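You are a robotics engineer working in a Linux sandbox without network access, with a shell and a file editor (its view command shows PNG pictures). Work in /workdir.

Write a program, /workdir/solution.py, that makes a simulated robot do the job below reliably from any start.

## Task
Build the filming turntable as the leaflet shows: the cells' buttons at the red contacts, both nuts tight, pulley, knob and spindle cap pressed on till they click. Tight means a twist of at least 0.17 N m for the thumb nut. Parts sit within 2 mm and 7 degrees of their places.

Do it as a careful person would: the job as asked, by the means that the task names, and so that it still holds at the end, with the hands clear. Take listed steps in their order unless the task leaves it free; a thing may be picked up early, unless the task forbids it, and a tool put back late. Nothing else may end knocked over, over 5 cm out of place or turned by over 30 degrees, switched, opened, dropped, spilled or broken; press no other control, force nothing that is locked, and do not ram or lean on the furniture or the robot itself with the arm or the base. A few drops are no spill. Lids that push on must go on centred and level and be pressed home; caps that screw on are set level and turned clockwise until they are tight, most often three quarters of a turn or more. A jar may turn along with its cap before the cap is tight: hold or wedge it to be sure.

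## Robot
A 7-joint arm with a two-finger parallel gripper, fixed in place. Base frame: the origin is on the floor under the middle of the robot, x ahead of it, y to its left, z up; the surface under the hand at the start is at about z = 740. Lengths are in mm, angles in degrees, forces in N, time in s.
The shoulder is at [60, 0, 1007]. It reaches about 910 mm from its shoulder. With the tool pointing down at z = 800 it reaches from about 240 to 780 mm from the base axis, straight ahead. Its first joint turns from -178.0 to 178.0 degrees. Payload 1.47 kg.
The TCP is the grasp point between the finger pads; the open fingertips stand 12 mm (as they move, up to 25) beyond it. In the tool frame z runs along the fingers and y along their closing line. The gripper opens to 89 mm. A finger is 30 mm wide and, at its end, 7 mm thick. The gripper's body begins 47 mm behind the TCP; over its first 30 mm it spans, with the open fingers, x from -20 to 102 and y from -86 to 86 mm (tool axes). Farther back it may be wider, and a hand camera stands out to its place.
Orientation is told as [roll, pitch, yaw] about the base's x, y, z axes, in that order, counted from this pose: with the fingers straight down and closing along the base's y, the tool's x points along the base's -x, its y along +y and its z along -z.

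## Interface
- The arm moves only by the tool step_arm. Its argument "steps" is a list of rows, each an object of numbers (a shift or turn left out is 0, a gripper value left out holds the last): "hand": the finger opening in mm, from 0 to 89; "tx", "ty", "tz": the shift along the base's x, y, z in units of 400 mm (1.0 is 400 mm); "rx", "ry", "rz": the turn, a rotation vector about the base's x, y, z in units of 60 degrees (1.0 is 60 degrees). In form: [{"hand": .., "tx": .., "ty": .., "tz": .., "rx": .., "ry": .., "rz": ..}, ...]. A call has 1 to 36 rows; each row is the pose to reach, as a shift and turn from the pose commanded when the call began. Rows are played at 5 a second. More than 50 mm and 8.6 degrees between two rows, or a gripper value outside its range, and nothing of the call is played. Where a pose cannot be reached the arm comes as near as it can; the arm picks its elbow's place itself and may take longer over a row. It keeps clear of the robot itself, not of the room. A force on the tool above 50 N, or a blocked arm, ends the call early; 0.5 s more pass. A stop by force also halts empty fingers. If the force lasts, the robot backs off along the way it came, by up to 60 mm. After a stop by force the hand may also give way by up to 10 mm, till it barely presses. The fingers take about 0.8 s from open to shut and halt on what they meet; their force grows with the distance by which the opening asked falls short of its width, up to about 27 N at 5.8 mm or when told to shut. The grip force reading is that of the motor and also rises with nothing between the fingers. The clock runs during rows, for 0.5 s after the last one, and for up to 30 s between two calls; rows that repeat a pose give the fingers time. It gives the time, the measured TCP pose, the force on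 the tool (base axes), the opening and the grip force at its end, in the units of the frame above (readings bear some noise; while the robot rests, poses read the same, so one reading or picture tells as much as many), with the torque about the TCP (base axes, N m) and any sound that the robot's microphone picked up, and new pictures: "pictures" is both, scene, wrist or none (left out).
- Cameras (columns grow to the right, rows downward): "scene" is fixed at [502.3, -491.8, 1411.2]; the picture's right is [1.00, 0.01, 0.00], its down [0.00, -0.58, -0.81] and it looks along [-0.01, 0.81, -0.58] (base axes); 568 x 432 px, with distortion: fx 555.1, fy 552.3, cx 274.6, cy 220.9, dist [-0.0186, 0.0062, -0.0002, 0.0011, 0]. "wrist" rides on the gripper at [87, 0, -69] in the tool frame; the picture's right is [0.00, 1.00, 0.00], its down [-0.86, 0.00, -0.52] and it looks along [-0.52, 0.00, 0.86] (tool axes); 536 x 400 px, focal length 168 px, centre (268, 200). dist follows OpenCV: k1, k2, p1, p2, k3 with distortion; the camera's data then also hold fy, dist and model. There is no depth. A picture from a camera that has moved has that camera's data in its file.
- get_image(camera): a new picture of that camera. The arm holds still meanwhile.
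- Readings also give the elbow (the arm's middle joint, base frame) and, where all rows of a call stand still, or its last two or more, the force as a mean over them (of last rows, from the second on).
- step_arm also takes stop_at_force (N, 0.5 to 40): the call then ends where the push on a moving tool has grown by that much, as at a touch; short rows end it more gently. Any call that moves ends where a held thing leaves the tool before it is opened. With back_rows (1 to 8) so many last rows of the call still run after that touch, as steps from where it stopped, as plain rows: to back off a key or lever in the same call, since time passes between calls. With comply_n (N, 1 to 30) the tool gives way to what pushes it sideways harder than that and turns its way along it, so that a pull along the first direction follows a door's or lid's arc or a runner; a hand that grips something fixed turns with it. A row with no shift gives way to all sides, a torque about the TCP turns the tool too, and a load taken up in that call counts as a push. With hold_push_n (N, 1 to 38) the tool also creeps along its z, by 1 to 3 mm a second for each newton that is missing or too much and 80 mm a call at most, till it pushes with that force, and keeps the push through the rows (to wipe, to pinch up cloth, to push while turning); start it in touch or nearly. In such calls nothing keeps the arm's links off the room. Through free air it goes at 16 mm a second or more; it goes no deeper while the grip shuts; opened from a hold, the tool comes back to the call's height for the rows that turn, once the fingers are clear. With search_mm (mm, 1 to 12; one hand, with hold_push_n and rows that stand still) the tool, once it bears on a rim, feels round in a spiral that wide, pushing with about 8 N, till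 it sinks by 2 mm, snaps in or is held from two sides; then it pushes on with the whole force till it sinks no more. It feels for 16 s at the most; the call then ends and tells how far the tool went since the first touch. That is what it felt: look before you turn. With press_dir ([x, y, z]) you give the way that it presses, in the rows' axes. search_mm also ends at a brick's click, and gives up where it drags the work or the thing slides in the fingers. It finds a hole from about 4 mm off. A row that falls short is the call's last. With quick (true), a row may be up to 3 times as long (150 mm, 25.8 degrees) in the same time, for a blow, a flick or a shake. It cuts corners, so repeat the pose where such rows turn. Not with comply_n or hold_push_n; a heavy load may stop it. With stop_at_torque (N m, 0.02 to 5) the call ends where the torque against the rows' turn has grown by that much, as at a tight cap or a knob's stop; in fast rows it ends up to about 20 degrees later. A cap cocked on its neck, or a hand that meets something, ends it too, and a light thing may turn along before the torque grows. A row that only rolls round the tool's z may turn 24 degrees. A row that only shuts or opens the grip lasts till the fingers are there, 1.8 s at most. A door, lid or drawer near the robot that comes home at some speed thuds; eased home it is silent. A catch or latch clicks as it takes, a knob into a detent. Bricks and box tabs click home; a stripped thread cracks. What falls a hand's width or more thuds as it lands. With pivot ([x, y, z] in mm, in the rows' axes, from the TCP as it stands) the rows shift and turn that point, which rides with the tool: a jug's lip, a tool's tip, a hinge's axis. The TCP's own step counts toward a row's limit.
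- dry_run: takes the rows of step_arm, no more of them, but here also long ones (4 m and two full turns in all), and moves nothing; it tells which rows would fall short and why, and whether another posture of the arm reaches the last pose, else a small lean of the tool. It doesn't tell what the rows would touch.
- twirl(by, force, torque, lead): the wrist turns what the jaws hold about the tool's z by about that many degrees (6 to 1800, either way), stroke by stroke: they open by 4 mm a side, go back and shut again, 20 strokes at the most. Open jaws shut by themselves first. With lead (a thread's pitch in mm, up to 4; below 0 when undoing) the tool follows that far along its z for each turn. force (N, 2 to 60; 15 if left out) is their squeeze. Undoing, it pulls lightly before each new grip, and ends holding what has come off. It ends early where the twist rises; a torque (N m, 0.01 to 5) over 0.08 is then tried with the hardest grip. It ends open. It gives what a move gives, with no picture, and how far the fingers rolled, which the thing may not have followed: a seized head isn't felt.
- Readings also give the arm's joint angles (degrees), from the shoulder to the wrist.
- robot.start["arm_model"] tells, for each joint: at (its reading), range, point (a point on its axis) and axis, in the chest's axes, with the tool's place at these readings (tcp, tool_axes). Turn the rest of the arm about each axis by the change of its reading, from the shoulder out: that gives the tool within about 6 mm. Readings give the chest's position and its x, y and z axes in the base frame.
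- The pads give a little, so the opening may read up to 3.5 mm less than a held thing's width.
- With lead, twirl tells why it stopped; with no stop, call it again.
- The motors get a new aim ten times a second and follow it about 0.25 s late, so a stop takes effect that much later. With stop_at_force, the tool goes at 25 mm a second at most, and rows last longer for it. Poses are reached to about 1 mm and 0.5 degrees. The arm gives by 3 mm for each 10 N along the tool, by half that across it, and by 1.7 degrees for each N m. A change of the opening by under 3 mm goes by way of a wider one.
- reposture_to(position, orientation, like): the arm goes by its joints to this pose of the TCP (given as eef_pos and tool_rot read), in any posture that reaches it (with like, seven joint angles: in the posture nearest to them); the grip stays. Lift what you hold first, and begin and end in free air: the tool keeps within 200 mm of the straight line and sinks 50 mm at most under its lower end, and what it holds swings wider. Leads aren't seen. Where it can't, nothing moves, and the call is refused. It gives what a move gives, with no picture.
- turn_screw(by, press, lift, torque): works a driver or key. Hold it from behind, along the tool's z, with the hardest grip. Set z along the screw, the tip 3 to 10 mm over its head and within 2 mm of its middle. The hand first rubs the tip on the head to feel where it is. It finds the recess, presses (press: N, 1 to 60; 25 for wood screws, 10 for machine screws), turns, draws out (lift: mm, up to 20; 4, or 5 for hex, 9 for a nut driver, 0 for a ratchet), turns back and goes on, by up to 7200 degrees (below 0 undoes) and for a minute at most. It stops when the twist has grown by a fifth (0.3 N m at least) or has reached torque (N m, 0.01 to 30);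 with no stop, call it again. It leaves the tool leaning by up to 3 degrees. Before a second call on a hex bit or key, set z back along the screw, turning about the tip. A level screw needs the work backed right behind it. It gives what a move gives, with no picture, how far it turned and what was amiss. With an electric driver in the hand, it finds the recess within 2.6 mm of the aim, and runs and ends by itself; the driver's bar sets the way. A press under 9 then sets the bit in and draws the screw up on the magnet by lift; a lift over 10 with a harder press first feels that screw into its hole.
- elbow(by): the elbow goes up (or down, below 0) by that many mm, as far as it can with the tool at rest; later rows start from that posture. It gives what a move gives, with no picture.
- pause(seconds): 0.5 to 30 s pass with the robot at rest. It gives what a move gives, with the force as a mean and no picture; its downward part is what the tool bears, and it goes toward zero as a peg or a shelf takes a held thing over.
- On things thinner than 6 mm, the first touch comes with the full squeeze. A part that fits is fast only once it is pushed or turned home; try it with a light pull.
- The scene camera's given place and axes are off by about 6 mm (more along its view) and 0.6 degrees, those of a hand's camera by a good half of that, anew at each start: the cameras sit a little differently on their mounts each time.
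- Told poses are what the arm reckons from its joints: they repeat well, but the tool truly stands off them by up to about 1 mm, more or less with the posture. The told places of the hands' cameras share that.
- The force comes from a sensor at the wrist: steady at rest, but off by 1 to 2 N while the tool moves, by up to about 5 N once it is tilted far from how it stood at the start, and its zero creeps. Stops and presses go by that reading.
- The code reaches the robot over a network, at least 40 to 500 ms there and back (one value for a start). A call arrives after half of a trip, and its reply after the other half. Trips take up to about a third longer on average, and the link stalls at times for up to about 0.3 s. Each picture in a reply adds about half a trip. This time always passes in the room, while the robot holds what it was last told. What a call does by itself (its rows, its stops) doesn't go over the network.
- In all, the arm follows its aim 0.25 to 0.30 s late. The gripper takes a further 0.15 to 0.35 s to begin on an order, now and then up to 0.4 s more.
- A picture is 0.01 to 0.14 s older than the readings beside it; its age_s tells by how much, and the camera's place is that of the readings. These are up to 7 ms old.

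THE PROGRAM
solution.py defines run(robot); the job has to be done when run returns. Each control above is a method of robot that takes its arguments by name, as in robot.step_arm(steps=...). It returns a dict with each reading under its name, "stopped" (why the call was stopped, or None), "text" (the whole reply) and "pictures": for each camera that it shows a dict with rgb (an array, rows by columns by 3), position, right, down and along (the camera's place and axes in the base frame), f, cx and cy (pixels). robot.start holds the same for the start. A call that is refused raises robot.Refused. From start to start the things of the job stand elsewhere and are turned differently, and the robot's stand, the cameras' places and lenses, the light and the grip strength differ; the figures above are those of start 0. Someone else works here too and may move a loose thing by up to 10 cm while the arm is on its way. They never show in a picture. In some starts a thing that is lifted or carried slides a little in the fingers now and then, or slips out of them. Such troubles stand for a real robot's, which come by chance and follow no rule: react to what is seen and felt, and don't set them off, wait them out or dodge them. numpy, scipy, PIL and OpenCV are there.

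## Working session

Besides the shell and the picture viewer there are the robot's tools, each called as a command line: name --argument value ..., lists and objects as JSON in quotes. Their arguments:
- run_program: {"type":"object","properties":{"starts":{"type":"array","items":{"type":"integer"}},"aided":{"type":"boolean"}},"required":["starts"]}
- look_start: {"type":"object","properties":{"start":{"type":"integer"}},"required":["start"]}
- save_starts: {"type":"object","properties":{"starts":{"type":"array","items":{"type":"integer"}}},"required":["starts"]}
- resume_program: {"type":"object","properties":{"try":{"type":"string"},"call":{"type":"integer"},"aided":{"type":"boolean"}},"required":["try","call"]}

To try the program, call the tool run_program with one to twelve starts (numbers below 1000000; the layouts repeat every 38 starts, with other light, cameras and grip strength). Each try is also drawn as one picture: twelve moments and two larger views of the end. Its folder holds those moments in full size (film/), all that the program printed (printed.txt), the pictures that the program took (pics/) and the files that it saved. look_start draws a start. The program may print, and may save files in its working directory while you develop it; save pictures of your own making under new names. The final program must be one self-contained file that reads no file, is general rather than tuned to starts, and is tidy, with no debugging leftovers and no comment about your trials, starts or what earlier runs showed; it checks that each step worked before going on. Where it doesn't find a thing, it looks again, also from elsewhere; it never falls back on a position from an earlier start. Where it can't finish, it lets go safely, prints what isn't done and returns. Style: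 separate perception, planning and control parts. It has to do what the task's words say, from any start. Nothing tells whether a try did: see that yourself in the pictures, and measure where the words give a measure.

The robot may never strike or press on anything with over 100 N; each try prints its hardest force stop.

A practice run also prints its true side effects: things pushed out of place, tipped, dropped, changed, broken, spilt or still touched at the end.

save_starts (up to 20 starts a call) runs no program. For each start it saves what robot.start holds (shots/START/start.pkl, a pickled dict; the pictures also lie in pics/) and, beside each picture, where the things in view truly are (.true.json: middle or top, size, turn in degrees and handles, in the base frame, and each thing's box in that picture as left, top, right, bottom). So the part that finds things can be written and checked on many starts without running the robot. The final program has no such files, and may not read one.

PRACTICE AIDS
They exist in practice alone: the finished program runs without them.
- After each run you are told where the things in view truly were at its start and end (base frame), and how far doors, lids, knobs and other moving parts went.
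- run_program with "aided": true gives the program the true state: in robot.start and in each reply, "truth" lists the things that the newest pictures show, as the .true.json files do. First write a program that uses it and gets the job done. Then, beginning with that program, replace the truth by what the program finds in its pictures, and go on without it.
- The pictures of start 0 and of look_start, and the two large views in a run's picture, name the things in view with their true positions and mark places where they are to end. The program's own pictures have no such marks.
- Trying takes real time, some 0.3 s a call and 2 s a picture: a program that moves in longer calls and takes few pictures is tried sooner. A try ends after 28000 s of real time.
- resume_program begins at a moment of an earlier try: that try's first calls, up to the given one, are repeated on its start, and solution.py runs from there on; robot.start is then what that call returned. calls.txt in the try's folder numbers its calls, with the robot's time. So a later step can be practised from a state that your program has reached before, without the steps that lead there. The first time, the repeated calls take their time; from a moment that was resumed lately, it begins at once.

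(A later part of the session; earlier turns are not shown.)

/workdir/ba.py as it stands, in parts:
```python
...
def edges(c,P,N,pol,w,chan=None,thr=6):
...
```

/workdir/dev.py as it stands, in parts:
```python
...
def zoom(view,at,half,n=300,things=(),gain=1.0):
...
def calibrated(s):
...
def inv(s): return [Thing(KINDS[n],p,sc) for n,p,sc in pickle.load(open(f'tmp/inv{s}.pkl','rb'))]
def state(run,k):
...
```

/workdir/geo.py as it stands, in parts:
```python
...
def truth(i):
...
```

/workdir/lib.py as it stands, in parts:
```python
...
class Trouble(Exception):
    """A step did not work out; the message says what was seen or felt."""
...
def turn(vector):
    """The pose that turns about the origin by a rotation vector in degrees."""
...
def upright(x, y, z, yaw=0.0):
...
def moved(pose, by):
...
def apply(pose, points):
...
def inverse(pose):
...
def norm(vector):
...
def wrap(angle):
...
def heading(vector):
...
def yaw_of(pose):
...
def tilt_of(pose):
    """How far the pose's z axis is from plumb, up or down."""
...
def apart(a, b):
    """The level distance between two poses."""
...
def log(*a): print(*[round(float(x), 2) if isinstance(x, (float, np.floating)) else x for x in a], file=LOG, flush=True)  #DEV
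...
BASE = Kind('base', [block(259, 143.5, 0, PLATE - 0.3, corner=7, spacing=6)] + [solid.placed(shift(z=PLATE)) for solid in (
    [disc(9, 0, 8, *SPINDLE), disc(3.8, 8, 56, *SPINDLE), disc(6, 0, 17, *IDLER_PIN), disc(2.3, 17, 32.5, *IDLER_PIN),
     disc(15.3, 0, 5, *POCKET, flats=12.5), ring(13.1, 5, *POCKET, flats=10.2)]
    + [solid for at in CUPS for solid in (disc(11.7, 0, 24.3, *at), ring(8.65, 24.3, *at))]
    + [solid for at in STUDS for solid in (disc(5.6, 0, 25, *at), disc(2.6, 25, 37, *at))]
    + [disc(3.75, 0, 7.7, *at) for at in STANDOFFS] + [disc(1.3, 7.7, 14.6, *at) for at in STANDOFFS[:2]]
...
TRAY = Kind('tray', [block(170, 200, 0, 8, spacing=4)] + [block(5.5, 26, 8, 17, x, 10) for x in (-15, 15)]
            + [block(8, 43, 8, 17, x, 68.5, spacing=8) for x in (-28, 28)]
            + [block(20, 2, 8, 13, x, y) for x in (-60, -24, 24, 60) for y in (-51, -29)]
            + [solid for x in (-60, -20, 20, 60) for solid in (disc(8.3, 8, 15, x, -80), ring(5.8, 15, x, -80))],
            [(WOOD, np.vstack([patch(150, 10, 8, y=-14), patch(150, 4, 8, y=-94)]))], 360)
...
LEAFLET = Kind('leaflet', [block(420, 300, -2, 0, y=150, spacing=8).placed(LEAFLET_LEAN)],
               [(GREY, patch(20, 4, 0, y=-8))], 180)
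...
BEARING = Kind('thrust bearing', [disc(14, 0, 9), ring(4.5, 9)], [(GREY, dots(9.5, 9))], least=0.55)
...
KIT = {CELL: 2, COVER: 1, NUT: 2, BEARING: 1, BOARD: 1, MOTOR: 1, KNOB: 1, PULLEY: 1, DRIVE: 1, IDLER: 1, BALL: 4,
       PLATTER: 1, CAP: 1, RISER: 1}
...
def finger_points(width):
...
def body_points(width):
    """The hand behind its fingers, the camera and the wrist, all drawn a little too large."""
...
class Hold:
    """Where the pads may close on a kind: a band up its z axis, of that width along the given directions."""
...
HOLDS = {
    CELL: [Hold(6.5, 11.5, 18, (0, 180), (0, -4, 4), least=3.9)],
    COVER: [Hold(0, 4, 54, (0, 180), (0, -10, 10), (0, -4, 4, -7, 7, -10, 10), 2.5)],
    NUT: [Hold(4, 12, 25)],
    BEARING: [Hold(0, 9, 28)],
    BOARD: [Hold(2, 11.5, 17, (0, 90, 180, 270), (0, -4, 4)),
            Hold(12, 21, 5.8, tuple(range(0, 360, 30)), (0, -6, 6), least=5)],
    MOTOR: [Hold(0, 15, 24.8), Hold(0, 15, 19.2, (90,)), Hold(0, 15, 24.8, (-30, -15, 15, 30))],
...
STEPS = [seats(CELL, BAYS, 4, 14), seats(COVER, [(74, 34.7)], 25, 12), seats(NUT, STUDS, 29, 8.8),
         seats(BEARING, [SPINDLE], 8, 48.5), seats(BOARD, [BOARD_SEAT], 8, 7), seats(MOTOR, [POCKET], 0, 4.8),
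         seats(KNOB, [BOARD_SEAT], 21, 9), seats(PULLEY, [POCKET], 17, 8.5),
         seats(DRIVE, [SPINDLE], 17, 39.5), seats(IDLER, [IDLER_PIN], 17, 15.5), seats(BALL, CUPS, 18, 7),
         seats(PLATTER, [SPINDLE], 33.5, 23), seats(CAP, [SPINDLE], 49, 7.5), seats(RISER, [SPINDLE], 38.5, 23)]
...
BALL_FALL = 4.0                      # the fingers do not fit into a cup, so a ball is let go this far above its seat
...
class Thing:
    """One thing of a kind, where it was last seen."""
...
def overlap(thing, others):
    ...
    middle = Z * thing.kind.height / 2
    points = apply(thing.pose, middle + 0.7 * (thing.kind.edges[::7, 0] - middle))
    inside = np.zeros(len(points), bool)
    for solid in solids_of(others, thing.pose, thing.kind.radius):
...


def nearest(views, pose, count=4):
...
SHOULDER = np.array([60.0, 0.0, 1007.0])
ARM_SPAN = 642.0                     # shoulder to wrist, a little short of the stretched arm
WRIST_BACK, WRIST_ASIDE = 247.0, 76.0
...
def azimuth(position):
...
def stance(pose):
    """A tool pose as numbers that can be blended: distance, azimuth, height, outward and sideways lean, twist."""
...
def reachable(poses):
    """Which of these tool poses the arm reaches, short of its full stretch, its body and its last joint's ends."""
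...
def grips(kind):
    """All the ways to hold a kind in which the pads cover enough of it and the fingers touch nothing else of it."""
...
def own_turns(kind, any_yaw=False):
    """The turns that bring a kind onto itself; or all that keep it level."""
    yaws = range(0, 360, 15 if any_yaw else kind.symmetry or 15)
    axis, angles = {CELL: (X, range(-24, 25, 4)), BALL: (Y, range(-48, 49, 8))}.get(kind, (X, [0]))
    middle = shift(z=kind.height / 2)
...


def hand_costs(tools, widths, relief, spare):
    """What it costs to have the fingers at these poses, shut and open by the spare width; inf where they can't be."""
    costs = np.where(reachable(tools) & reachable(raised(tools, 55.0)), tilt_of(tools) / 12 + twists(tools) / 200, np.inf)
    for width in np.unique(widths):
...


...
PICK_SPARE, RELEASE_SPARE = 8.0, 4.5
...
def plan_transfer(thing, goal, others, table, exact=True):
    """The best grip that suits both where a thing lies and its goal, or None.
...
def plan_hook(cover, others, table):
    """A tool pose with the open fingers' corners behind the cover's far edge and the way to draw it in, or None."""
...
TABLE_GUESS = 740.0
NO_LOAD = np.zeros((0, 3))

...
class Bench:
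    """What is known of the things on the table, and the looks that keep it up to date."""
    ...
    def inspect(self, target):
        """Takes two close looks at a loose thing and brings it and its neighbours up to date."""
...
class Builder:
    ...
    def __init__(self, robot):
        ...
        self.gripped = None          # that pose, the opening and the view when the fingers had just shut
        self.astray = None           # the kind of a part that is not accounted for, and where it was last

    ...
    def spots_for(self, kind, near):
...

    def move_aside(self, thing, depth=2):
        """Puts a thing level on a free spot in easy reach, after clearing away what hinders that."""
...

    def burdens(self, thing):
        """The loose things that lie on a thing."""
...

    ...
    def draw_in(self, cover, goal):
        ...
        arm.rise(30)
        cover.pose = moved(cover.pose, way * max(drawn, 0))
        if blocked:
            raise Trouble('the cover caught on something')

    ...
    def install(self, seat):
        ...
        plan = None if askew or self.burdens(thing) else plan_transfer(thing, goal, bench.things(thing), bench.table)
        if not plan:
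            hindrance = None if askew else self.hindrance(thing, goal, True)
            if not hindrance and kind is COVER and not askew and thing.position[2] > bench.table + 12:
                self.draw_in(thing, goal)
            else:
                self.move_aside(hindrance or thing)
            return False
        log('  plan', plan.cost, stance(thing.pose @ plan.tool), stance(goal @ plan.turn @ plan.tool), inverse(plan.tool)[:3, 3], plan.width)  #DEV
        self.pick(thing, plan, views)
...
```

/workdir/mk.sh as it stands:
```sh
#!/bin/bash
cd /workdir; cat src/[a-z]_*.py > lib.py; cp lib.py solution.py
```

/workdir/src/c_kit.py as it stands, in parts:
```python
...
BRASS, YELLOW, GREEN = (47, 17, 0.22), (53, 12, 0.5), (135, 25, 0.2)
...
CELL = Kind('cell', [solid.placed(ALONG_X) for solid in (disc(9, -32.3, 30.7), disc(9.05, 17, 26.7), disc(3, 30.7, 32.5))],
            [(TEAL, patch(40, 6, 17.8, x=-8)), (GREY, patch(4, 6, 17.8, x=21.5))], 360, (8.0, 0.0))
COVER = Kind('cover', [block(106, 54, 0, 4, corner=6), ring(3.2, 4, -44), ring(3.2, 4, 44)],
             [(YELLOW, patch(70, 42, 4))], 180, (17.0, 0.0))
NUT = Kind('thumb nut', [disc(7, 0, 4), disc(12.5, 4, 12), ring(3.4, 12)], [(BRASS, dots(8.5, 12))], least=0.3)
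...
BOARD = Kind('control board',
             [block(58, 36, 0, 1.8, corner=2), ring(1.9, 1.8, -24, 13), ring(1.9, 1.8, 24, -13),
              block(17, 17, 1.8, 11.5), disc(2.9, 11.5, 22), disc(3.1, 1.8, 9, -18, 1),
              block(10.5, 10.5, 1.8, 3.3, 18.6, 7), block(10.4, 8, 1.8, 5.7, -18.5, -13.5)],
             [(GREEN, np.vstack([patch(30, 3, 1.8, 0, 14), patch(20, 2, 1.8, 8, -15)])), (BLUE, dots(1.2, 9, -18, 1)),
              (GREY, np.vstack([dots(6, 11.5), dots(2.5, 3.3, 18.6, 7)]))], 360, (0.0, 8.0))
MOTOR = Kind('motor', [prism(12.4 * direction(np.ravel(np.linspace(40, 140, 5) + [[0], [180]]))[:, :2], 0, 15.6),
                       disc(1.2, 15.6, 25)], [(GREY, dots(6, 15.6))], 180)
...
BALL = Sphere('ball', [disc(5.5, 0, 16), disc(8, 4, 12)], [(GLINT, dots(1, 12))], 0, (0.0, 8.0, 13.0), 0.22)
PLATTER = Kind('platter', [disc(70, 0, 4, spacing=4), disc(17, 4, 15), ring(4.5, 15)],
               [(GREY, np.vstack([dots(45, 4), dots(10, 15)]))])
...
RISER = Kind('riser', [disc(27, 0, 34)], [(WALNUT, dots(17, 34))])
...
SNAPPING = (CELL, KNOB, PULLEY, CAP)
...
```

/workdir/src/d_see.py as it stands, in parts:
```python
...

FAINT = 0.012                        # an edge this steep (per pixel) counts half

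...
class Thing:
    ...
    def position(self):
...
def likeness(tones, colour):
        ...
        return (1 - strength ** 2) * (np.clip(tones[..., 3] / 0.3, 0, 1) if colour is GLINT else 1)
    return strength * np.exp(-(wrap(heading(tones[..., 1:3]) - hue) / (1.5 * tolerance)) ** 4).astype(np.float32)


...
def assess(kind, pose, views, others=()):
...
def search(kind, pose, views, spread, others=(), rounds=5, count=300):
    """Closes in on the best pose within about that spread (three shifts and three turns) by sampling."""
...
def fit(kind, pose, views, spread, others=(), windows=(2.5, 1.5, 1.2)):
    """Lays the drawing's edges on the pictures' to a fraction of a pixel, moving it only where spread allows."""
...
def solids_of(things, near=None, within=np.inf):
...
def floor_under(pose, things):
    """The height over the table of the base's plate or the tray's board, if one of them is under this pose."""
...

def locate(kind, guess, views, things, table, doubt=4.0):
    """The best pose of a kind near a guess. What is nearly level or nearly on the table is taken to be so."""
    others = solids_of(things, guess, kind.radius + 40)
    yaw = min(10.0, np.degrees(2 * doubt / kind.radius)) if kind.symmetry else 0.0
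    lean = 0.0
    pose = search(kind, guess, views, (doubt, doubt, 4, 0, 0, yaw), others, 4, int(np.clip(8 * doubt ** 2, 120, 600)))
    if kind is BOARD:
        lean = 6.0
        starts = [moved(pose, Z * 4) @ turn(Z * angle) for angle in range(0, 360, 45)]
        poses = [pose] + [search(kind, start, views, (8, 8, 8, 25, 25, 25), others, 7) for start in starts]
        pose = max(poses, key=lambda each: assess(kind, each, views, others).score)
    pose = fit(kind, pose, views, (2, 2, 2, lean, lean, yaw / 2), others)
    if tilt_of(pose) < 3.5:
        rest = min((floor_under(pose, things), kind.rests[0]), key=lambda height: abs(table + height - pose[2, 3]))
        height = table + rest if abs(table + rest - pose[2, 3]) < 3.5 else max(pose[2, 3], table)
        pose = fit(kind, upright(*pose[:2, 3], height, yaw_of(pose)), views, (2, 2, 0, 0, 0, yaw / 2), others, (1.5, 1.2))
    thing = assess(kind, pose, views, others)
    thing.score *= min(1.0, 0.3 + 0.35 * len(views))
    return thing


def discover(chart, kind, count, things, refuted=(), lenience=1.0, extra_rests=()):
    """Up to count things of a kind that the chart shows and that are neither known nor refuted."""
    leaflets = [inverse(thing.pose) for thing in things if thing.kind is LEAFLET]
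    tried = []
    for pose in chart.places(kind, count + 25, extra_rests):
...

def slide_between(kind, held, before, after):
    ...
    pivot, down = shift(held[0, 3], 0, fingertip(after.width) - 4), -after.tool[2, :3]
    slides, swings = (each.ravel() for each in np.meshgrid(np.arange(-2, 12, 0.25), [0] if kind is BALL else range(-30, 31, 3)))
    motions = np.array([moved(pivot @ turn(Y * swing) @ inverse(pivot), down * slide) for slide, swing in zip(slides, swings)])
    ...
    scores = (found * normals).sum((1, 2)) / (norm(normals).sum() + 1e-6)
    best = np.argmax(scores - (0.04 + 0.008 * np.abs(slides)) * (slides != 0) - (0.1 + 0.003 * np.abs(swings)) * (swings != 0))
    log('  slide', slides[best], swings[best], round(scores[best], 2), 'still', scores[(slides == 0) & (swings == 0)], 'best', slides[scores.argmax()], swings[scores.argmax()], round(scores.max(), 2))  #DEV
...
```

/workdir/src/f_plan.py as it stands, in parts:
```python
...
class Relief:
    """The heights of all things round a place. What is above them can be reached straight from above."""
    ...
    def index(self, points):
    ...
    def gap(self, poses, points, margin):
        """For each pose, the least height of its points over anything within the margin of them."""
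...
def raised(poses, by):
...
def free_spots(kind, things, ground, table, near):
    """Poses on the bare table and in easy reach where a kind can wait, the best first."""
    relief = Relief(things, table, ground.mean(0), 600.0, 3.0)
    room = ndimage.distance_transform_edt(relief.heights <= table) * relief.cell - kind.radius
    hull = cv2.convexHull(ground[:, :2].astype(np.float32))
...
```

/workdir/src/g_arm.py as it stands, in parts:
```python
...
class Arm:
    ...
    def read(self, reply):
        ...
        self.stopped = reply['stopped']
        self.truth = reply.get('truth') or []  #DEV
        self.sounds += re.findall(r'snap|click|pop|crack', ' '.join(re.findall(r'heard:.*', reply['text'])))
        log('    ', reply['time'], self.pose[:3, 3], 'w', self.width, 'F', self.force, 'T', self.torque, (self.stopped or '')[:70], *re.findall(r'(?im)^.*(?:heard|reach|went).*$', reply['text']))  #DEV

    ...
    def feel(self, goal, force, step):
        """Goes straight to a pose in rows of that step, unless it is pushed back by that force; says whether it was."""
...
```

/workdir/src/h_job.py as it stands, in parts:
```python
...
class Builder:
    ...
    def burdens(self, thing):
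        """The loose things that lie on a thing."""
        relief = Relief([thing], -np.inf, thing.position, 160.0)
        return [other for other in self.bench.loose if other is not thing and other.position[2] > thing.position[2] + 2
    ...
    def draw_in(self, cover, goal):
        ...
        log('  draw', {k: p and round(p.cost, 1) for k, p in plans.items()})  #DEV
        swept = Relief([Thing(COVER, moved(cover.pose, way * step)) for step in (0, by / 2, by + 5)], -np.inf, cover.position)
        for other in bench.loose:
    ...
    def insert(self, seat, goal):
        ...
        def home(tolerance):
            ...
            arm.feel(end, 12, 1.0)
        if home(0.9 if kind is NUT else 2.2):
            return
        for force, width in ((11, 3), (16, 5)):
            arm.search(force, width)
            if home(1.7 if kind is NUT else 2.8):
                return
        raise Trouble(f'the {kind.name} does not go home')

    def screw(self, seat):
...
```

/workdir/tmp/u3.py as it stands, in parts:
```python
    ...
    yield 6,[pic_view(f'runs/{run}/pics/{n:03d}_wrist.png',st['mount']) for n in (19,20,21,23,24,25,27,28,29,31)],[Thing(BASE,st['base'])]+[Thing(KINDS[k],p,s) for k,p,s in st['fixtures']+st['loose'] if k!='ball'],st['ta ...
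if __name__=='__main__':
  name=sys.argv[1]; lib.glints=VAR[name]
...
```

View /workdir/tmp/o.png

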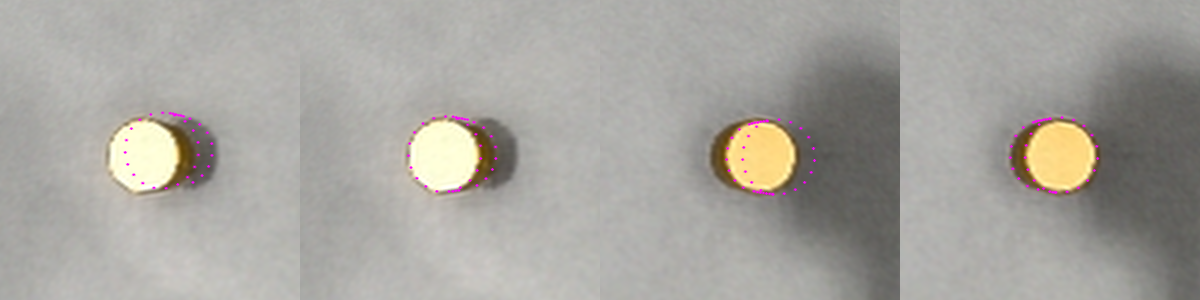

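```bash
cd /workdir && cat > tmp/ed.py <<'E'
def sub(path, old, new, count=1):
    s=open(path).read(); assert old in s, (path, old[:60]); open(path,'w').write(s.replace(old,new,count))
def between(path, start, end, new):
    s=open(path).read(); i=s.index(start); j=s.index(end,i) if end else len(s); open(path,'w').write(s[:i]+new+s[j:])
c='src/c_kit.py'; d='src/d_see.py'; e='src/e_reach.py'; f='src/f_plan.py'; g='src/g_arm.py'; h='src/h_job.py'
E
python - <<'E'
exec(open('tmp/ed.py').read())
between(d,"def locate(","def discover(",'''def locate(kind, guess, views, things, table, doubt=4.0):
    """The best pose of a kind near a guess: level on what is under it, or else higher up, or for the board aslant."""
    others = solids_of(things, guess, kind.radius + 40)
    yaw = min(10.0, np.degrees(2 * doubt / kind.radius)) if kind.symmetry else 0.0
    count = int(np.clip(6 * doubt ** 2, 100, 600))
    floor = floor_under(guess, things)
    rest = min((floor, max(floor, kind.rests[0])), key=lambda height: abs(table + height - guess[2, 3]))
    pose = search(kind, upright(*guess[:2, 3], table + rest, yaw_of(guess)), views, (doubt, doubt, 0, 0, 0, yaw), others, 4, count)
    level = assess(kind, fit(kind, pose, views, (2, 2, 0, 0, 0, yaw / 2), others), views, others)
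    lean = 6.0 * (kind is BOARD)
    poses = [search(kind, guess, views, (doubt, doubt, 4, 0, 0, yaw), others, 4, count)]
    if lean:
        starts = [moved(poses[0], Z * 4) @ turn(Z * angle) for angle in range(0, 360, 45)]
        poses += [search(kind, start, views, (8, 8, 8, 25, 25, 25), others, 7) for start in starts]
    pose = max(poses, key=lambda each: assess(kind, each, views, others).score)
    free = assess(kind, fit(kind, pose, views, (2, 2, 2, lean, lean, yaw / 2), others), views, others)
    if tilt_of(free.pose) < 3.5:
        free.pose = upright(*free.position, yaw_of(free.pose))
    aloft = tilt_of(free.pose) > 0.1 or free.position[2] > table + floor - 2 and abs(free.position[2] - table - rest) > 3.5
    thing = free if aloft and free.score > level.score + 0.04 else level
    thing.score *= min(1.0, 0.3 + 0.35 * len(views))
    return thing


''')
sub(d,'''    return strength * np.exp(-(wrap(heading(tones[..., 1:3]) - hue) / (1.5 * tolerance)) ** 4).astype(np.float32)
''','''    match = strength * np.exp(-(wrap(heading(tones[..., 1:3]) - hue) / (1.5 * tolerance)) ** 4).astype(np.float32)
    return np.maximum(match, np.clip((tones[..., 0] - DAZZLING) * 10, 0, 0.8)) if colour is BRASS else match
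''')
sub(d,"FAINT = 0.012 ","DAZZLING = 5.45                      # brass that is brighter than this loses its colour\nFAINT = 0.012 ")
sub(d,"slides, swings = (each.ravel() for each in np.meshgrid(np.arange(-2, 12, 0.25), [0] if kind is BALL else range(-30, 31, 3)))",
      "swings = range(-30, 31, 2) if kind in (CELL, COVER, BOARD) else [0]\n    slides, swings = (each.ravel() for each in np.meshgrid(np.append(0, np.arange(0.75, 12, 0.25)), swings))")
sub(d,"(0.04 + 0.008 * np.abs(slides))","(0.08 + 0.008 * slides)")
sub(f,"relief.heights <= table)","relief.heights < table + 1)")
sub(h,"relief = Relief([thing], -np.inf, thing.position, 160.0)","relief = Relief([thing], 0.0, thing.position, 160.0)")
sub(h,"by + 5)], -np.inf, cover.position)","by + 5)], 0.0, cover.position)")
sub(h,'''            if other is not cover and other.kind.height + other.position[2] > cover.position[2] - 2 \\
                    and np.isfinite(swept.gap(other.pose[None], other.kind.edges[:, 0], 6.0)[0]):
''','''            tall = other.kind.edges[apply(other.pose, other.kind.edges[:, 0])[:, 2] > cover.position[2] - 0.5, 0]
            if other is not cover and len(tall) and swept.gap(other.pose[None], tall, 3.0)[0] < 50:
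''')
sub(h,'''        if home(0.9 if kind is NUT else 2.2):
            return
        for force, width in ((11, 3), (16, 5)):
            arm.search(force, width)
            if home(1.7 if kind is NUT else 2.8):
                return
        raise Trouble(f'the {kind.name} does not go home')
''','''        searches = [(11, 3), (16, 5)]
        while not home((0.9 if kind is NUT else 2.2) + 0.7 * (len(searches) < 2)):
            if not searches:
                raise Trouble(f'the {kind.name} does not go home')
            arm.search(*searches.pop(0))
        if kind in SNAPPING:
            arm.feel(raised(arm.aim, -5), 6, 0.8)
            home(0)  #DEV
''')
sub(g,"        self.truth = reply.get('truth') or []  #DEV\n","        self.truth = reply.get('truth') or []  #DEV\n        self.shots = getattr(self, 'shots', -1) + ('wrist' in (reply.get('pictures') or {}))  #DEV\n")
sub(g,"log('    ', reply['time'],","log('    ', reply['time'], 'P%d' % self.shots * ('wrist' in (reply.get('pictures') or {})),")
E
./mk.sh; export OMP_NUM_THREADS=1 OPENBLAS_NUM_THREADS=1; python tmp/u6.py; cat > tmp/u7.py <<'E'
import sys; sys.path.insert(0,'.')
from dev import *
st,things,loose=state('016_start9',2)
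for k in (BALL,MOTOR,BOARD,RISER,COVER,PLATTER):
    s=free_spots(k,things,st['ground'],st['table'],np.array([780,300,740.])); print(k.name,len(s),[x[:2,3].round() for x in s[:60:12]])
E
python tmp/u7.py; python - <<'E'
from geo import *
for s in range(38):
    T=truth(s); r=lambda t:np.hypot(t['centre'][0]-60,t['centre'][1])
    print(s,' '.join('%s:%d%s'%(t['name'].split()[-1][:5],r(t),'/t%d'%t['tilt'] if t['name']=='control board' and t['tilt'] else '') for t in T if r(t)>735 and 'leaflet' not in t['name'] or t['name']=='turntable base'))
E
```

```text
[383.82 193.89 740.1 ] 0.8410247354292077
[384.56 194.18 740.1 ] 0.7419751190556431
[384.6  194.14 740.1 ] 0.7391740165374427 0.6858594425085253
[384.34 194.38 741.43] 0.7558144487239168
ball 131 [array([415., 426.]), array([430., 414.]), array([555., 312.]), array([366., 534.]), array([616., 183.])]
motor 96 [array([415., 426.]), array([440., 425.]), array([377., 474.]), array([484., 358.]), array([376., 510.])]
control board 11 [array([415., 426.])]
riser 26 [array([415., 426.]), array([496., 343.]), array([328., 469.])]
cover 0 []
platter 0 []
0 base:605 ball:758 ball:750 cover:755 board:841/t11 platt:776
1 base:590 platt:739
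2 base:606 platt:750
3 base:647 wheel:758 ball:761 platt:746
4 base:592 board:767/t8
5 base:695 cover:762 board:751 platt:769
6 base:550
7 base:571 ball:745
8 base:709 ball:751 board:835 platt:748
9 base:680 ball:750 ball:788 cover:780 board:808 platt:819
10 base:573 ball:796 board:831
11 base:626 ball:780
12 base:681 cover:804
13 base:587 ball:755
14 base:575 ball:738
15 base:560
16 base:593
17 base:544
18 base:598
19 base:652
20 base:651 cover:767 board:759 platt:751
21 base:655 motor:769 wheel:789 cover:753 platt:755
22 base:597
23 base:528
24 base:545
25 base:706 ball:737 cover:781 platt:747
26 base:665 cover:800 platt:804
27 base:553 ball:740
28 base:604
29 base:635 ball:801 platt:778
30 base:694 cover:819 cell:743
31 base:599 ball:736
32 base:701 cover:760 platt:759
33 base:594 board:757
34 base:641 wheel:803
35 base:679 cover:765 riser:799
36 base:704 ball:740 cover:779
37 base:658
```

```bash
cd /workdir && cat > tmp/t10.py <<'E'
"""symbolic run of the builder's decisions"""
import sys; sys.path.insert(0,'.')
import lib
from dev import *
lib.log=lambda *a:None
class FakeArm:
    pass
class FB(Builder):
    def __init__(s,things,ground=None):
        s.arm=FakeArm(); b=s.bench=Bench(s.arm); b.base=things[0]; b.fixtures=[t for t in things if t.kind in (TRAY,LEAFLET)]; b.loose=[t for t in things if t.kind in KIT]
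        b.ground=np.concatenate([apply(t.pose,t.kind.edges[::20,0]) for t in things if t.kind in (BASE,TRAY) or t.score>.6])
        b.inspect=lambda t:[]; s.out=[]
    def pick(s,thing,plan,views): s.bench.loose.remove(thing); s.k=thing.kind; s.out.append('<%s aside %.1f lean %d w%d>'%(thing.kind.name,plan.cost,tilt_of(thing.pose@plan.tool),plan.width))
    def put_down(s,goal): s.bench.loose.append(Thing(s.k,upright(*goal[:2,3],740,yaw_of(goal)),1.0))
    def draw_in(s,cover,goal):
        bench=s.bench; hook=plan_hook(cover,bench.things(cover),740)
        if not hook: raise Trouble('no hook')
        tool,way=hook; fixed=[t for t in bench.things() if t not in bench.loose]
        plans={by: plan_transfer(Thing(COVER, moved(cover.pose, way * by)), goal, fixed, bench.table) for by in range(12, 70, 8)}
        by = min(plans, key=lambda each: plans[each].cost if plans[each] else 100 - each / 10)
        s.out.append('<draw %d lean %d %s>'%(by,tilt_of(tool),[p and round(float(p.cost)) for p in plans.values()])); cover.pose=moved(cover.pose,way*by)
    def sim(s):
        bench=s.bench
        for seat in [x for step in STEPS for x in sorted(step,key=lambda e:-stance(bench.base.pose@e.pose)[0])]:
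            kind=seat.kind
            for _ in range(5):
                known=[t for t in bench.loose if t.kind is kind]
                if not known: s.out.append('(no %s)'%kind.name); break
                thing=max(known,key=lambda t:t.score); goal=bench.base.pose@raised(seat.pose,BALL_FALL*(kind is BALL)); askew=tilt_of(thing.pose)>3.5
                plan=None if askew or s.burdens(thing) else plan_transfer(thing,goal,bench.things(thing),740)
                if plan:
                    if plan.cost>7: s.out.append('%s %.0f/%d/%d'%(kind.name,plan.cost,tilt_of(thing.pose@plan.tool),tilt_of(goal@plan.turn@plan.tool)))
                    bench.loose.remove(thing); break
                try:
                    hindrance=None if askew else s.hindrance(thing,goal,True)
                    if not hindrance and kind is COVER and not askew and thing.position[2]>752: s.draw_in(thing,goal)
                    else: s.move_aside(hindrance or thing)
                except Trouble as e: s.out.append('!!%s at %s r%d'%(e,thing.position.round(),norm((thing.position-SHOULDER)[:2]))); bench.loose.remove(thing); break
            else: s.out.append('!!loop '+kind.name)
            bench.filled.append(seat)
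        return s.out
if __name__=='__main__':
    for s in map(int,sys.argv[1:]):
        t0=time.time(); print(s,' | '.join(FB(inv(s)).sim()),'%ds'%(time.time()-t0),flush=True)
E
export OMP_NUM_THREADS=1 OPENBLAS_NUM_THREADS=1; (python tmp/t10.py 0 1 8 9 10 11 15 > tmp/a.txt 2>&1 &  python tmp/t10.py 21 22 29 30 35 37 > tmp/b.txt 2>&1; wait); cat tmp/a.txt tmp/b.txt
```

```text
0 cover 9/23/23 | !!the control board cannot be taken where it lies at [867. 243. 737.] r842 15s
1  15s
8 cover 7/7/7 | !!the control board cannot be taken where it lies at [787. 406. 740.] r832 15s
9 <draw 60 lean 31 [14, 13, 13, 13, 13, 7, 6, 7]> | !!the control board cannot be taken where it lies at [832. 241. 748.] r808 | platter 12/31/32 16s
10 <control board aside 6.0 lean 37 w17> | <ball aside 9.5 lean 39 w16> | ball 7/48/0 14s
11 <control board aside 5.1 lean 26 w17> 14s
15 !!the ball cannot be taken where it lies at [592. 140. 740.] r550 29s
21 cover 13/17/17 | motor 19/16/16 | drive wheel 10/23/24 17s
22 thumb nut 9/23/23 | <control board aside 4.8 lean 21 w17> | (no ball) 15s
29 <control board aside 6.1 lean 24 w5> 14s
30 !!the cell cannot be taken where it lies at [783. 167. 748.] r741 | <draw 68 lean 48 [None, None, None, None, 16, 14, 11, 9]> | cover 9/16/16 | !!the pulley cannot be taken where it lies at [182. 883. 747.] r891 | <ball aside 8.7 lean 48 w16> | !!the ball cannot be taken where it lies at [999. 117. 744.] r945 22s
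35 cover 15/24/24 | riser 7/23/24 12s
37  13s
```

```bash
cd /workdir && cat > tmp/u8.py <<'E'
import sys; sys.path.insert(0,'.')
from dev import *
def why(thing,others,spare=PICK_SPARE,table=740):
    rel=Relief(others,table,thing.position); out=[]
    for rank in range(len(HOLDS[thing.kind])):
        G=[g for g in grips(thing.kind) if g.rank==rank]; w=G[0].width
        tools=(thing.pose@own_turns(thing.kind)[None]@np.array([g.tool for g in G])[:,None]).reshape(-1,4,4)
        r=reachable(tools); r2=r&reachable(raised(tools,55.)); T=tools[r2]
        fg=rel.gap(T,np.concatenate([finger_points(w),finger_points(w+spare)]),1.0); bg=rel.gap(T,body_points(w+spare),8.0)
        out.append('w%d n%d reach %d/%d minlean %s fingers %d body %d both %d'%(w,len(tools),r.sum(),r2.sum(),len(T) and round(tilt_of(T).min()),(fg>.9).sum(),(bg>4).sum(),((fg>.9)&(bg>4)).sum()))
    return out
if __name__=='__main__':
  ims=[]
  for s,k in ((0,BOARD),(8,BOARD),(9,BOARD),(15,BOARD),(30,CELL),(21,MOTOR)):
    things=inv(s); t=max([x for x in things if x.kind is k],key=lambda x:stance(x.pose)[0]); oth=[x for x in things if x is not t and x.kind not in (COVER,CELL,NUT,BEARING)or (k is CELL and x is not t)]
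    print(s,t.position.round(),'yaw-az',round(wrap(yaw_of(t.pose)-azimuth(t.position))),why(t,oth))
    V,b=calibrated(s)
    for v in nearest(V,t.pose,2): im=zoom(v,t.position,90,300,[x for x in things if x.kind in KIT and apart(x.pose,t.pose)<90]); cv2.putText(im,str(s),(5,18),0,.6,(0,255,255),2); ims.append(im)
  cv2.imwrite('tmp/o.png',grid(ims,4))
E
export OMP_NUM_THREADS=1 OPENBLAS_NUM_THREADS=1; python tmp/u8.py
```

```text
0 [867. 243. 737.] yaw-az -41 ['w17 n32 reach 0/0 minlean 0 fingers 0 body 0 both 0', 'w5 n322 reach 0/0 minlean 0 fingers 0 body 0 both 0']
8 [787. 406. 740.] yaw-az -78 ['w17 n32 reach 0/0 minlean 0 fingers 0 body 0 both 0', 'w5 n322 reach 0/0 minlean 0 fingers 0 body 0 both 0']
9 [832. 241. 748.] yaw-az 35 ['w17 n32 reach 0/0 minlean 0 fingers 0 body 0 both 0', 'w5 n322 reach 0/0 minlean 0 fingers 0 body 0 both 0']
15 [592. 140. 740.] yaw-az -34 ['w17 n32 reach 32/32 minlean 0 fingers 0 body 32 both 0', 'w5 n322 reach 286/286 minlean 0 fingers 0 body 286 both 0']
30 [783. 167. 748.] yaw-az -59 ['w18 n5148 reach 1824/1812 minlean 8 fingers 0 body 1447 both 0']
21 [556. 587. 740.] yaw-az 131 ['w24 n660 reach 180/180 minlean 24 fingers 44 body 62 both 22', 'w19 n660 reach 210/206 minlean 16 fingers 54 body 29 both 21', 'w24 n2640 reach 472/470 minlean 16 fingers 120 body 128 both 44']
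```

View /workdir/tmp/o.png

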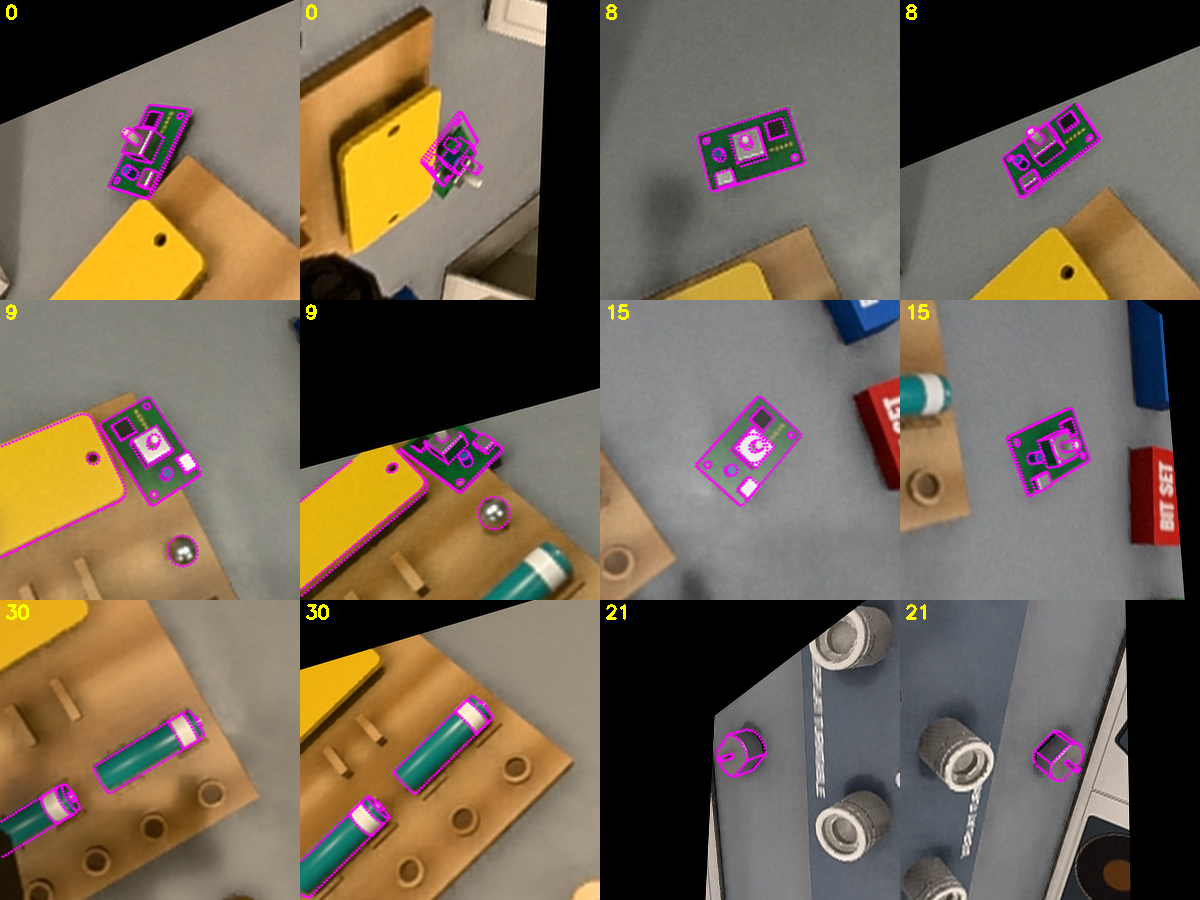

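```bash
cd /workdir && python - <<'E'
exec(open('tmp/ed.py').read())
sub(c,"Hold(12, 21, 5.8, tuple(range(0, 360, 30)), (0, -6, 6), least=5)]","Hold(12, 21, 5.8, tuple(range(0, 360, 30)), (0, -6, 6, -9.5, 9.5), least=4.5, pitches=(0, *range(8, 57, 8)))]")
sub(c,"(0, -4, 4), least=3.9)]","(0, -4, 4), least=3.2, pitches=(0, -4, 4, -8, 8))]")
sub(e,"ARM_SPAN = 642.0 ","ARM_SPAN = 644.5 ")
sub(f,"reachable(raised(tools, 55.0))","reachable(raised(tools, 25.0))")
sub(f,"CELL: (X, range(-24, 25, 4))","CELL: (X, range(-24, 25, 2))")
sub(d,'''    points = apply(thing.pose, middle + 0.7 * (thing.kind.edges[::7, 0] - middle))
''','''    points = apply(thing.pose, np.concatenate([middle + share * (thing.kind.edges[::7, 0] - middle) for share in (0.3, 0.7)]))
''')
between(h,"    def move_aside(","    def burdens(",'''    def stage(self, thing, views, spots):
        """Sets a thing down on one of the spots, if there is a way to; says whether it did."""
        for spot in spots[:3] * (not self.burdens(thing)):
            plan = plan_transfer(thing, spot, self.bench.things(thing), self.bench.table, False)
            if plan:
                log('  stage', plan.cost, stance(thing.pose @ plan.tool), spot[:3, 3], inverse(plan.tool)[:3, 3], plan.width)  #DEV
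                self.pick(thing, plan, views)
                self.put_down(spot @ plan.turn)
                return True
        return False

    def move_aside(self, thing, depth=2):
        """Puts a thing level on a free spot in easy reach, after clearing away what hinders that."""
        bench = self.bench
        log('  move aside', thing.kind.name)  #DEV
        for _ in range(3):
            views = bench.inspect(thing)
            spots = self.spots_for(thing.kind, thing.position)
            if thing not in bench.loose or self.stage(thing, views, spots):
                return
            hindrance = self.hindrance(thing, spots[0], False) if spots and depth else None
            if not hindrance:
                break
            self.move_aside(hindrance, depth - 1)
        if thing.score < 0.45:
            bench.loose.remove(thing)
            bench.refuted.append(thing)
        raise Trouble(f'the {thing.kind.name} cannot be taken where it lies')

    def better_staged(self, thing, goal, cost):
        """The free spots from which a thing would be much easier to fit than at that cost."""
        others = self.bench.things(thing)
        spots = self.spots_for(thing.kind, thing.position)[:3] if cost > AWKWARD and thing.kind is not CELL else []
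        plans = [plan_transfer(Thing(thing.kind, spot), goal, others, self.bench.table) for spot in spots]
        return [spot for spot, plan in zip(spots, plans) if plan and plan.cost < cost - 4]

''')
sub(h,'''        if not plan:
            hindrance = None if askew else self.hindrance(thing, goal, True)
            if not hindrance and kind is COVER and not askew and thing.position[2] > bench.table + 12:
                self.draw_in(thing, goal)
            else:
                self.move_aside(hindrance or thing)
            return False
''','''        on_rails = kind is COVER and not askew and thing.position[2] > bench.table + 12 and not self.drawn
        if not plan or on_rails and plan.cost > AWKWARD:
            hindrance = None if plan or askew else self.hindrance(thing, goal, True)
            if on_rails and not hindrance:
                self.draw_in(thing, goal)
            else:
                self.move_aside(hindrance or thing)
            return False
        if self.stage(thing, views, self.better_staged(thing, goal, plan.cost)):
            return False
''')
sub(h,"NO_LOAD = np.zeros((0, 3))","AWKWARD = 8.5                        # a transfer that costs more is worth a detour\nNO_LOAD = np.zeros((0, 3))")
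sub(h,"        self.astray = None           # the kind","        self.drawn = False           # whether the cover has been drawn in\n        self.astray = None           # the kind")
sub(h,"        cover.pose = moved(cover.pose, way * max(drawn, 0))\n","        cover.pose, self.drawn = moved(cover.pose, way * max(drawn, 0)), drawn > by / 2\n")
s=open('tmp/t10.py').read()
s=s.replace("s.out=[]","s.out=[]; s.drawn=False").replace("""                if plan:
""","""                rails=kind is COVER and not askew and thing.position[2]>752 and not s.drawn
                if plan and rails and plan.cost>AWKWARD: s.draw_in(thing,goal); s.drawn=True; continue
                if plan and s.stage(thing,[],s.better_staged(thing,goal,plan.cost)): continue
                if plan:
""").replace("s.draw_in(thing,goal)\n                    else","s.draw_in(thing,goal); s.drawn=True\n                    else")
open('tmp/t10.py','w').write(s)
E
./mk.sh; export OMP_NUM_THREADS=1 OPENBLAS_NUM_THREADS=1; (python tmp/t10.py 0 8 9 10 > tmp/a.txt 2>&1 &  python tmp/t10.py 21 22 30 35 > tmp/b.txt 2>&1; wait); cat tmp/a.txt tmp/b.txt
```

```text
0 <draw 52 lean 23 [7, 7, 6, 6, 6, 1, 2, 3]> | <control board aside 19.7 lean 39 w5> 20s
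8 cover 7/7/7 | <control board aside 15.5 lean 32 w5> 17s
9 <draw 68 lean 31 [13, 13, 10, 10, 7, 4, 4, 3]> | <control board aside 12.5 lean 24 w5> | <platter aside 10.1 lean 23 w34> 17s
10 <control board aside 6.0 lean 37 w17> | <ball aside 9.5 lean 39 w16> | ball 7/48/0 16s
21 cover 8/7/7 | <motor aside 9.5 lean 16 w24> | <drive wheel aside 9.9 lean 23 w24> 24s
22 <thumb nut aside 9.0 lean 23 w25> | <control board aside 4.8 lean 21 w17> | (no ball) 20s
Traceback (most recent call last):
  File "/workdir/tmp/t10.py", line 40, in sim
    else: s.move_aside(hindrance or thing)
          ~~~~~~~~~~~~^^^^^^^^^^^^^^^^^^^^
  File "/workdir/lib.py", line 1526, in move_aside
    raise Trouble(f'the {thing.kind.name} cannot be taken where it lies')
lib.Trouble: the pulley cannot be taken where it lies

During handling of the above exception, another exception occurred:

Traceback (most recent call last):
  File "/workdir/tmp/t10.py", line 47, in <module>
    t0=time.time(); print(s,' | '.join(FB(inv(s)).sim()),'%ds'%(time.time()-t0),flush=True)
                                       ~~~~~~~~~~~~~~^^
  File "/workdir/tmp/t10.py", line 41, in sim
    except Trouble as e: s.out.append('!!%s at %s r%d'%(e,thing.position.round(),norm((thing.position-SHOULDER)[:2]))); bench.loose.remove(thing); break
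                                                                                                                        ~~~~~~~~~~~~~~~~~~^^^^^^^
ValueError: list.remove(x): x not in list
```

```bash
cd /workdir && python - <<'E'
exec(open('tmp/ed.py').read())
sub('tmp/t10.py',"bench.loose.remove(thing); break\n            else","(thing in bench.loose and bench.loose.remove(thing)); break\n            else")
sub('tmp/t10.py',"range(12, 70, 8)","range(16, 65, 8)")
sub(h,"range(12, 70, 8)","range(16, 65, 8)")
E
./mk.sh; export OMP_NUM_THREADS=1 OPENBLAS_NUM_THREADS=1; (python tmp/t10.py 30 > tmp/a.txt 2>&1 &  python tmp/t10.py 35 37 > tmp/b.txt 2>&1; wait); cat tmp/a.txt tmp/b.txt; rm -f log.txt; sed -n '/def install/,/# Putting right/p' src/h_job.py
```

```text
30 cell 9/5/9 | <draw 64 lean 48 [None, None, None, 16, 14, 11, 9]> | cover 9/16/16 | !!the pulley cannot be taken where it lies at [182. 883. 747.] r891 | <ball aside 9.5 lean 39 w16> | !!the ball cannot be taken where it lies at [999. 117. 744.] r945 31s
35 <draw 56 lean 24 [13, 10, 7, 6, 2, 1, 2]> | riser 7/23/24 20s
37  20s
    def install(self, seat):
        """One attempt to fill a seat; says whether it did, or only made way for that."""
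        arm, bench, kind = self.arm, self.bench, seat.kind
        thing, views = self.fetch(kind)
        goal = bench.base.pose @ raised(seat.pose, BALL_FALL * (kind is BALL))
        askew = tilt_of(thing.pose) > 3.5
        plan = None if askew or self.burdens(thing) else plan_transfer(thing, goal, bench.things(thing), bench.table)
        on_rails = kind is COVER and not askew and thing.position[2] > bench.table + 12 and not self.drawn
        if not plan or on_rails and plan.cost > AWKWARD:
            hindrance = None if plan or askew else self.hindrance(thing, goal, True)
            if on_rails and not hindrance:
                self.draw_in(thing, goal)
            else:
                self.move_aside(hindrance or thing)
            return False
        if self.stage(thing, views, self.better_staged(thing, goal, plan.cost)):
            return False
        log('  plan', plan.cost, stance(thing.pose @ plan.tool), stance(goal @ plan.turn @ plan.tool), inverse(plan.tool)[:3, 3], plan.width)  #DEV
        self.pick(thing, plan, views)
        view = self.carry(bench.base.pose @ seat.pose @ plan.turn, seat.entry + 14)
        held = [Thing(kind, arm.pose @ self.load.pose)]
        if not bench.shows_base(view, held):
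            higher = arm.follow(line(arm.aim, within_reach(raised(arm.aim, 60)), 15.0), look=True)
            if not bench.shows_base(higher, [Thing(kind, arm.pose @ self.load.pose)]):
                raise Trouble('the base is not where it was')
            view = self.carry(bench.base.pose @ seat.pose @ plan.turn, seat.entry + 14)
        bench.refit_base(bench.base_views + [view], held)
        self.insert(seat, bench.base.pose @ seat.pose @ plan.turn @ inverse(self.load.pose))
        if kind is NUT:
            self.screw(seat)
        self.release()
        self.verify(seat)
        bench.filled.append(seat)
        self.astray = None
        return True

    # Putting right
```

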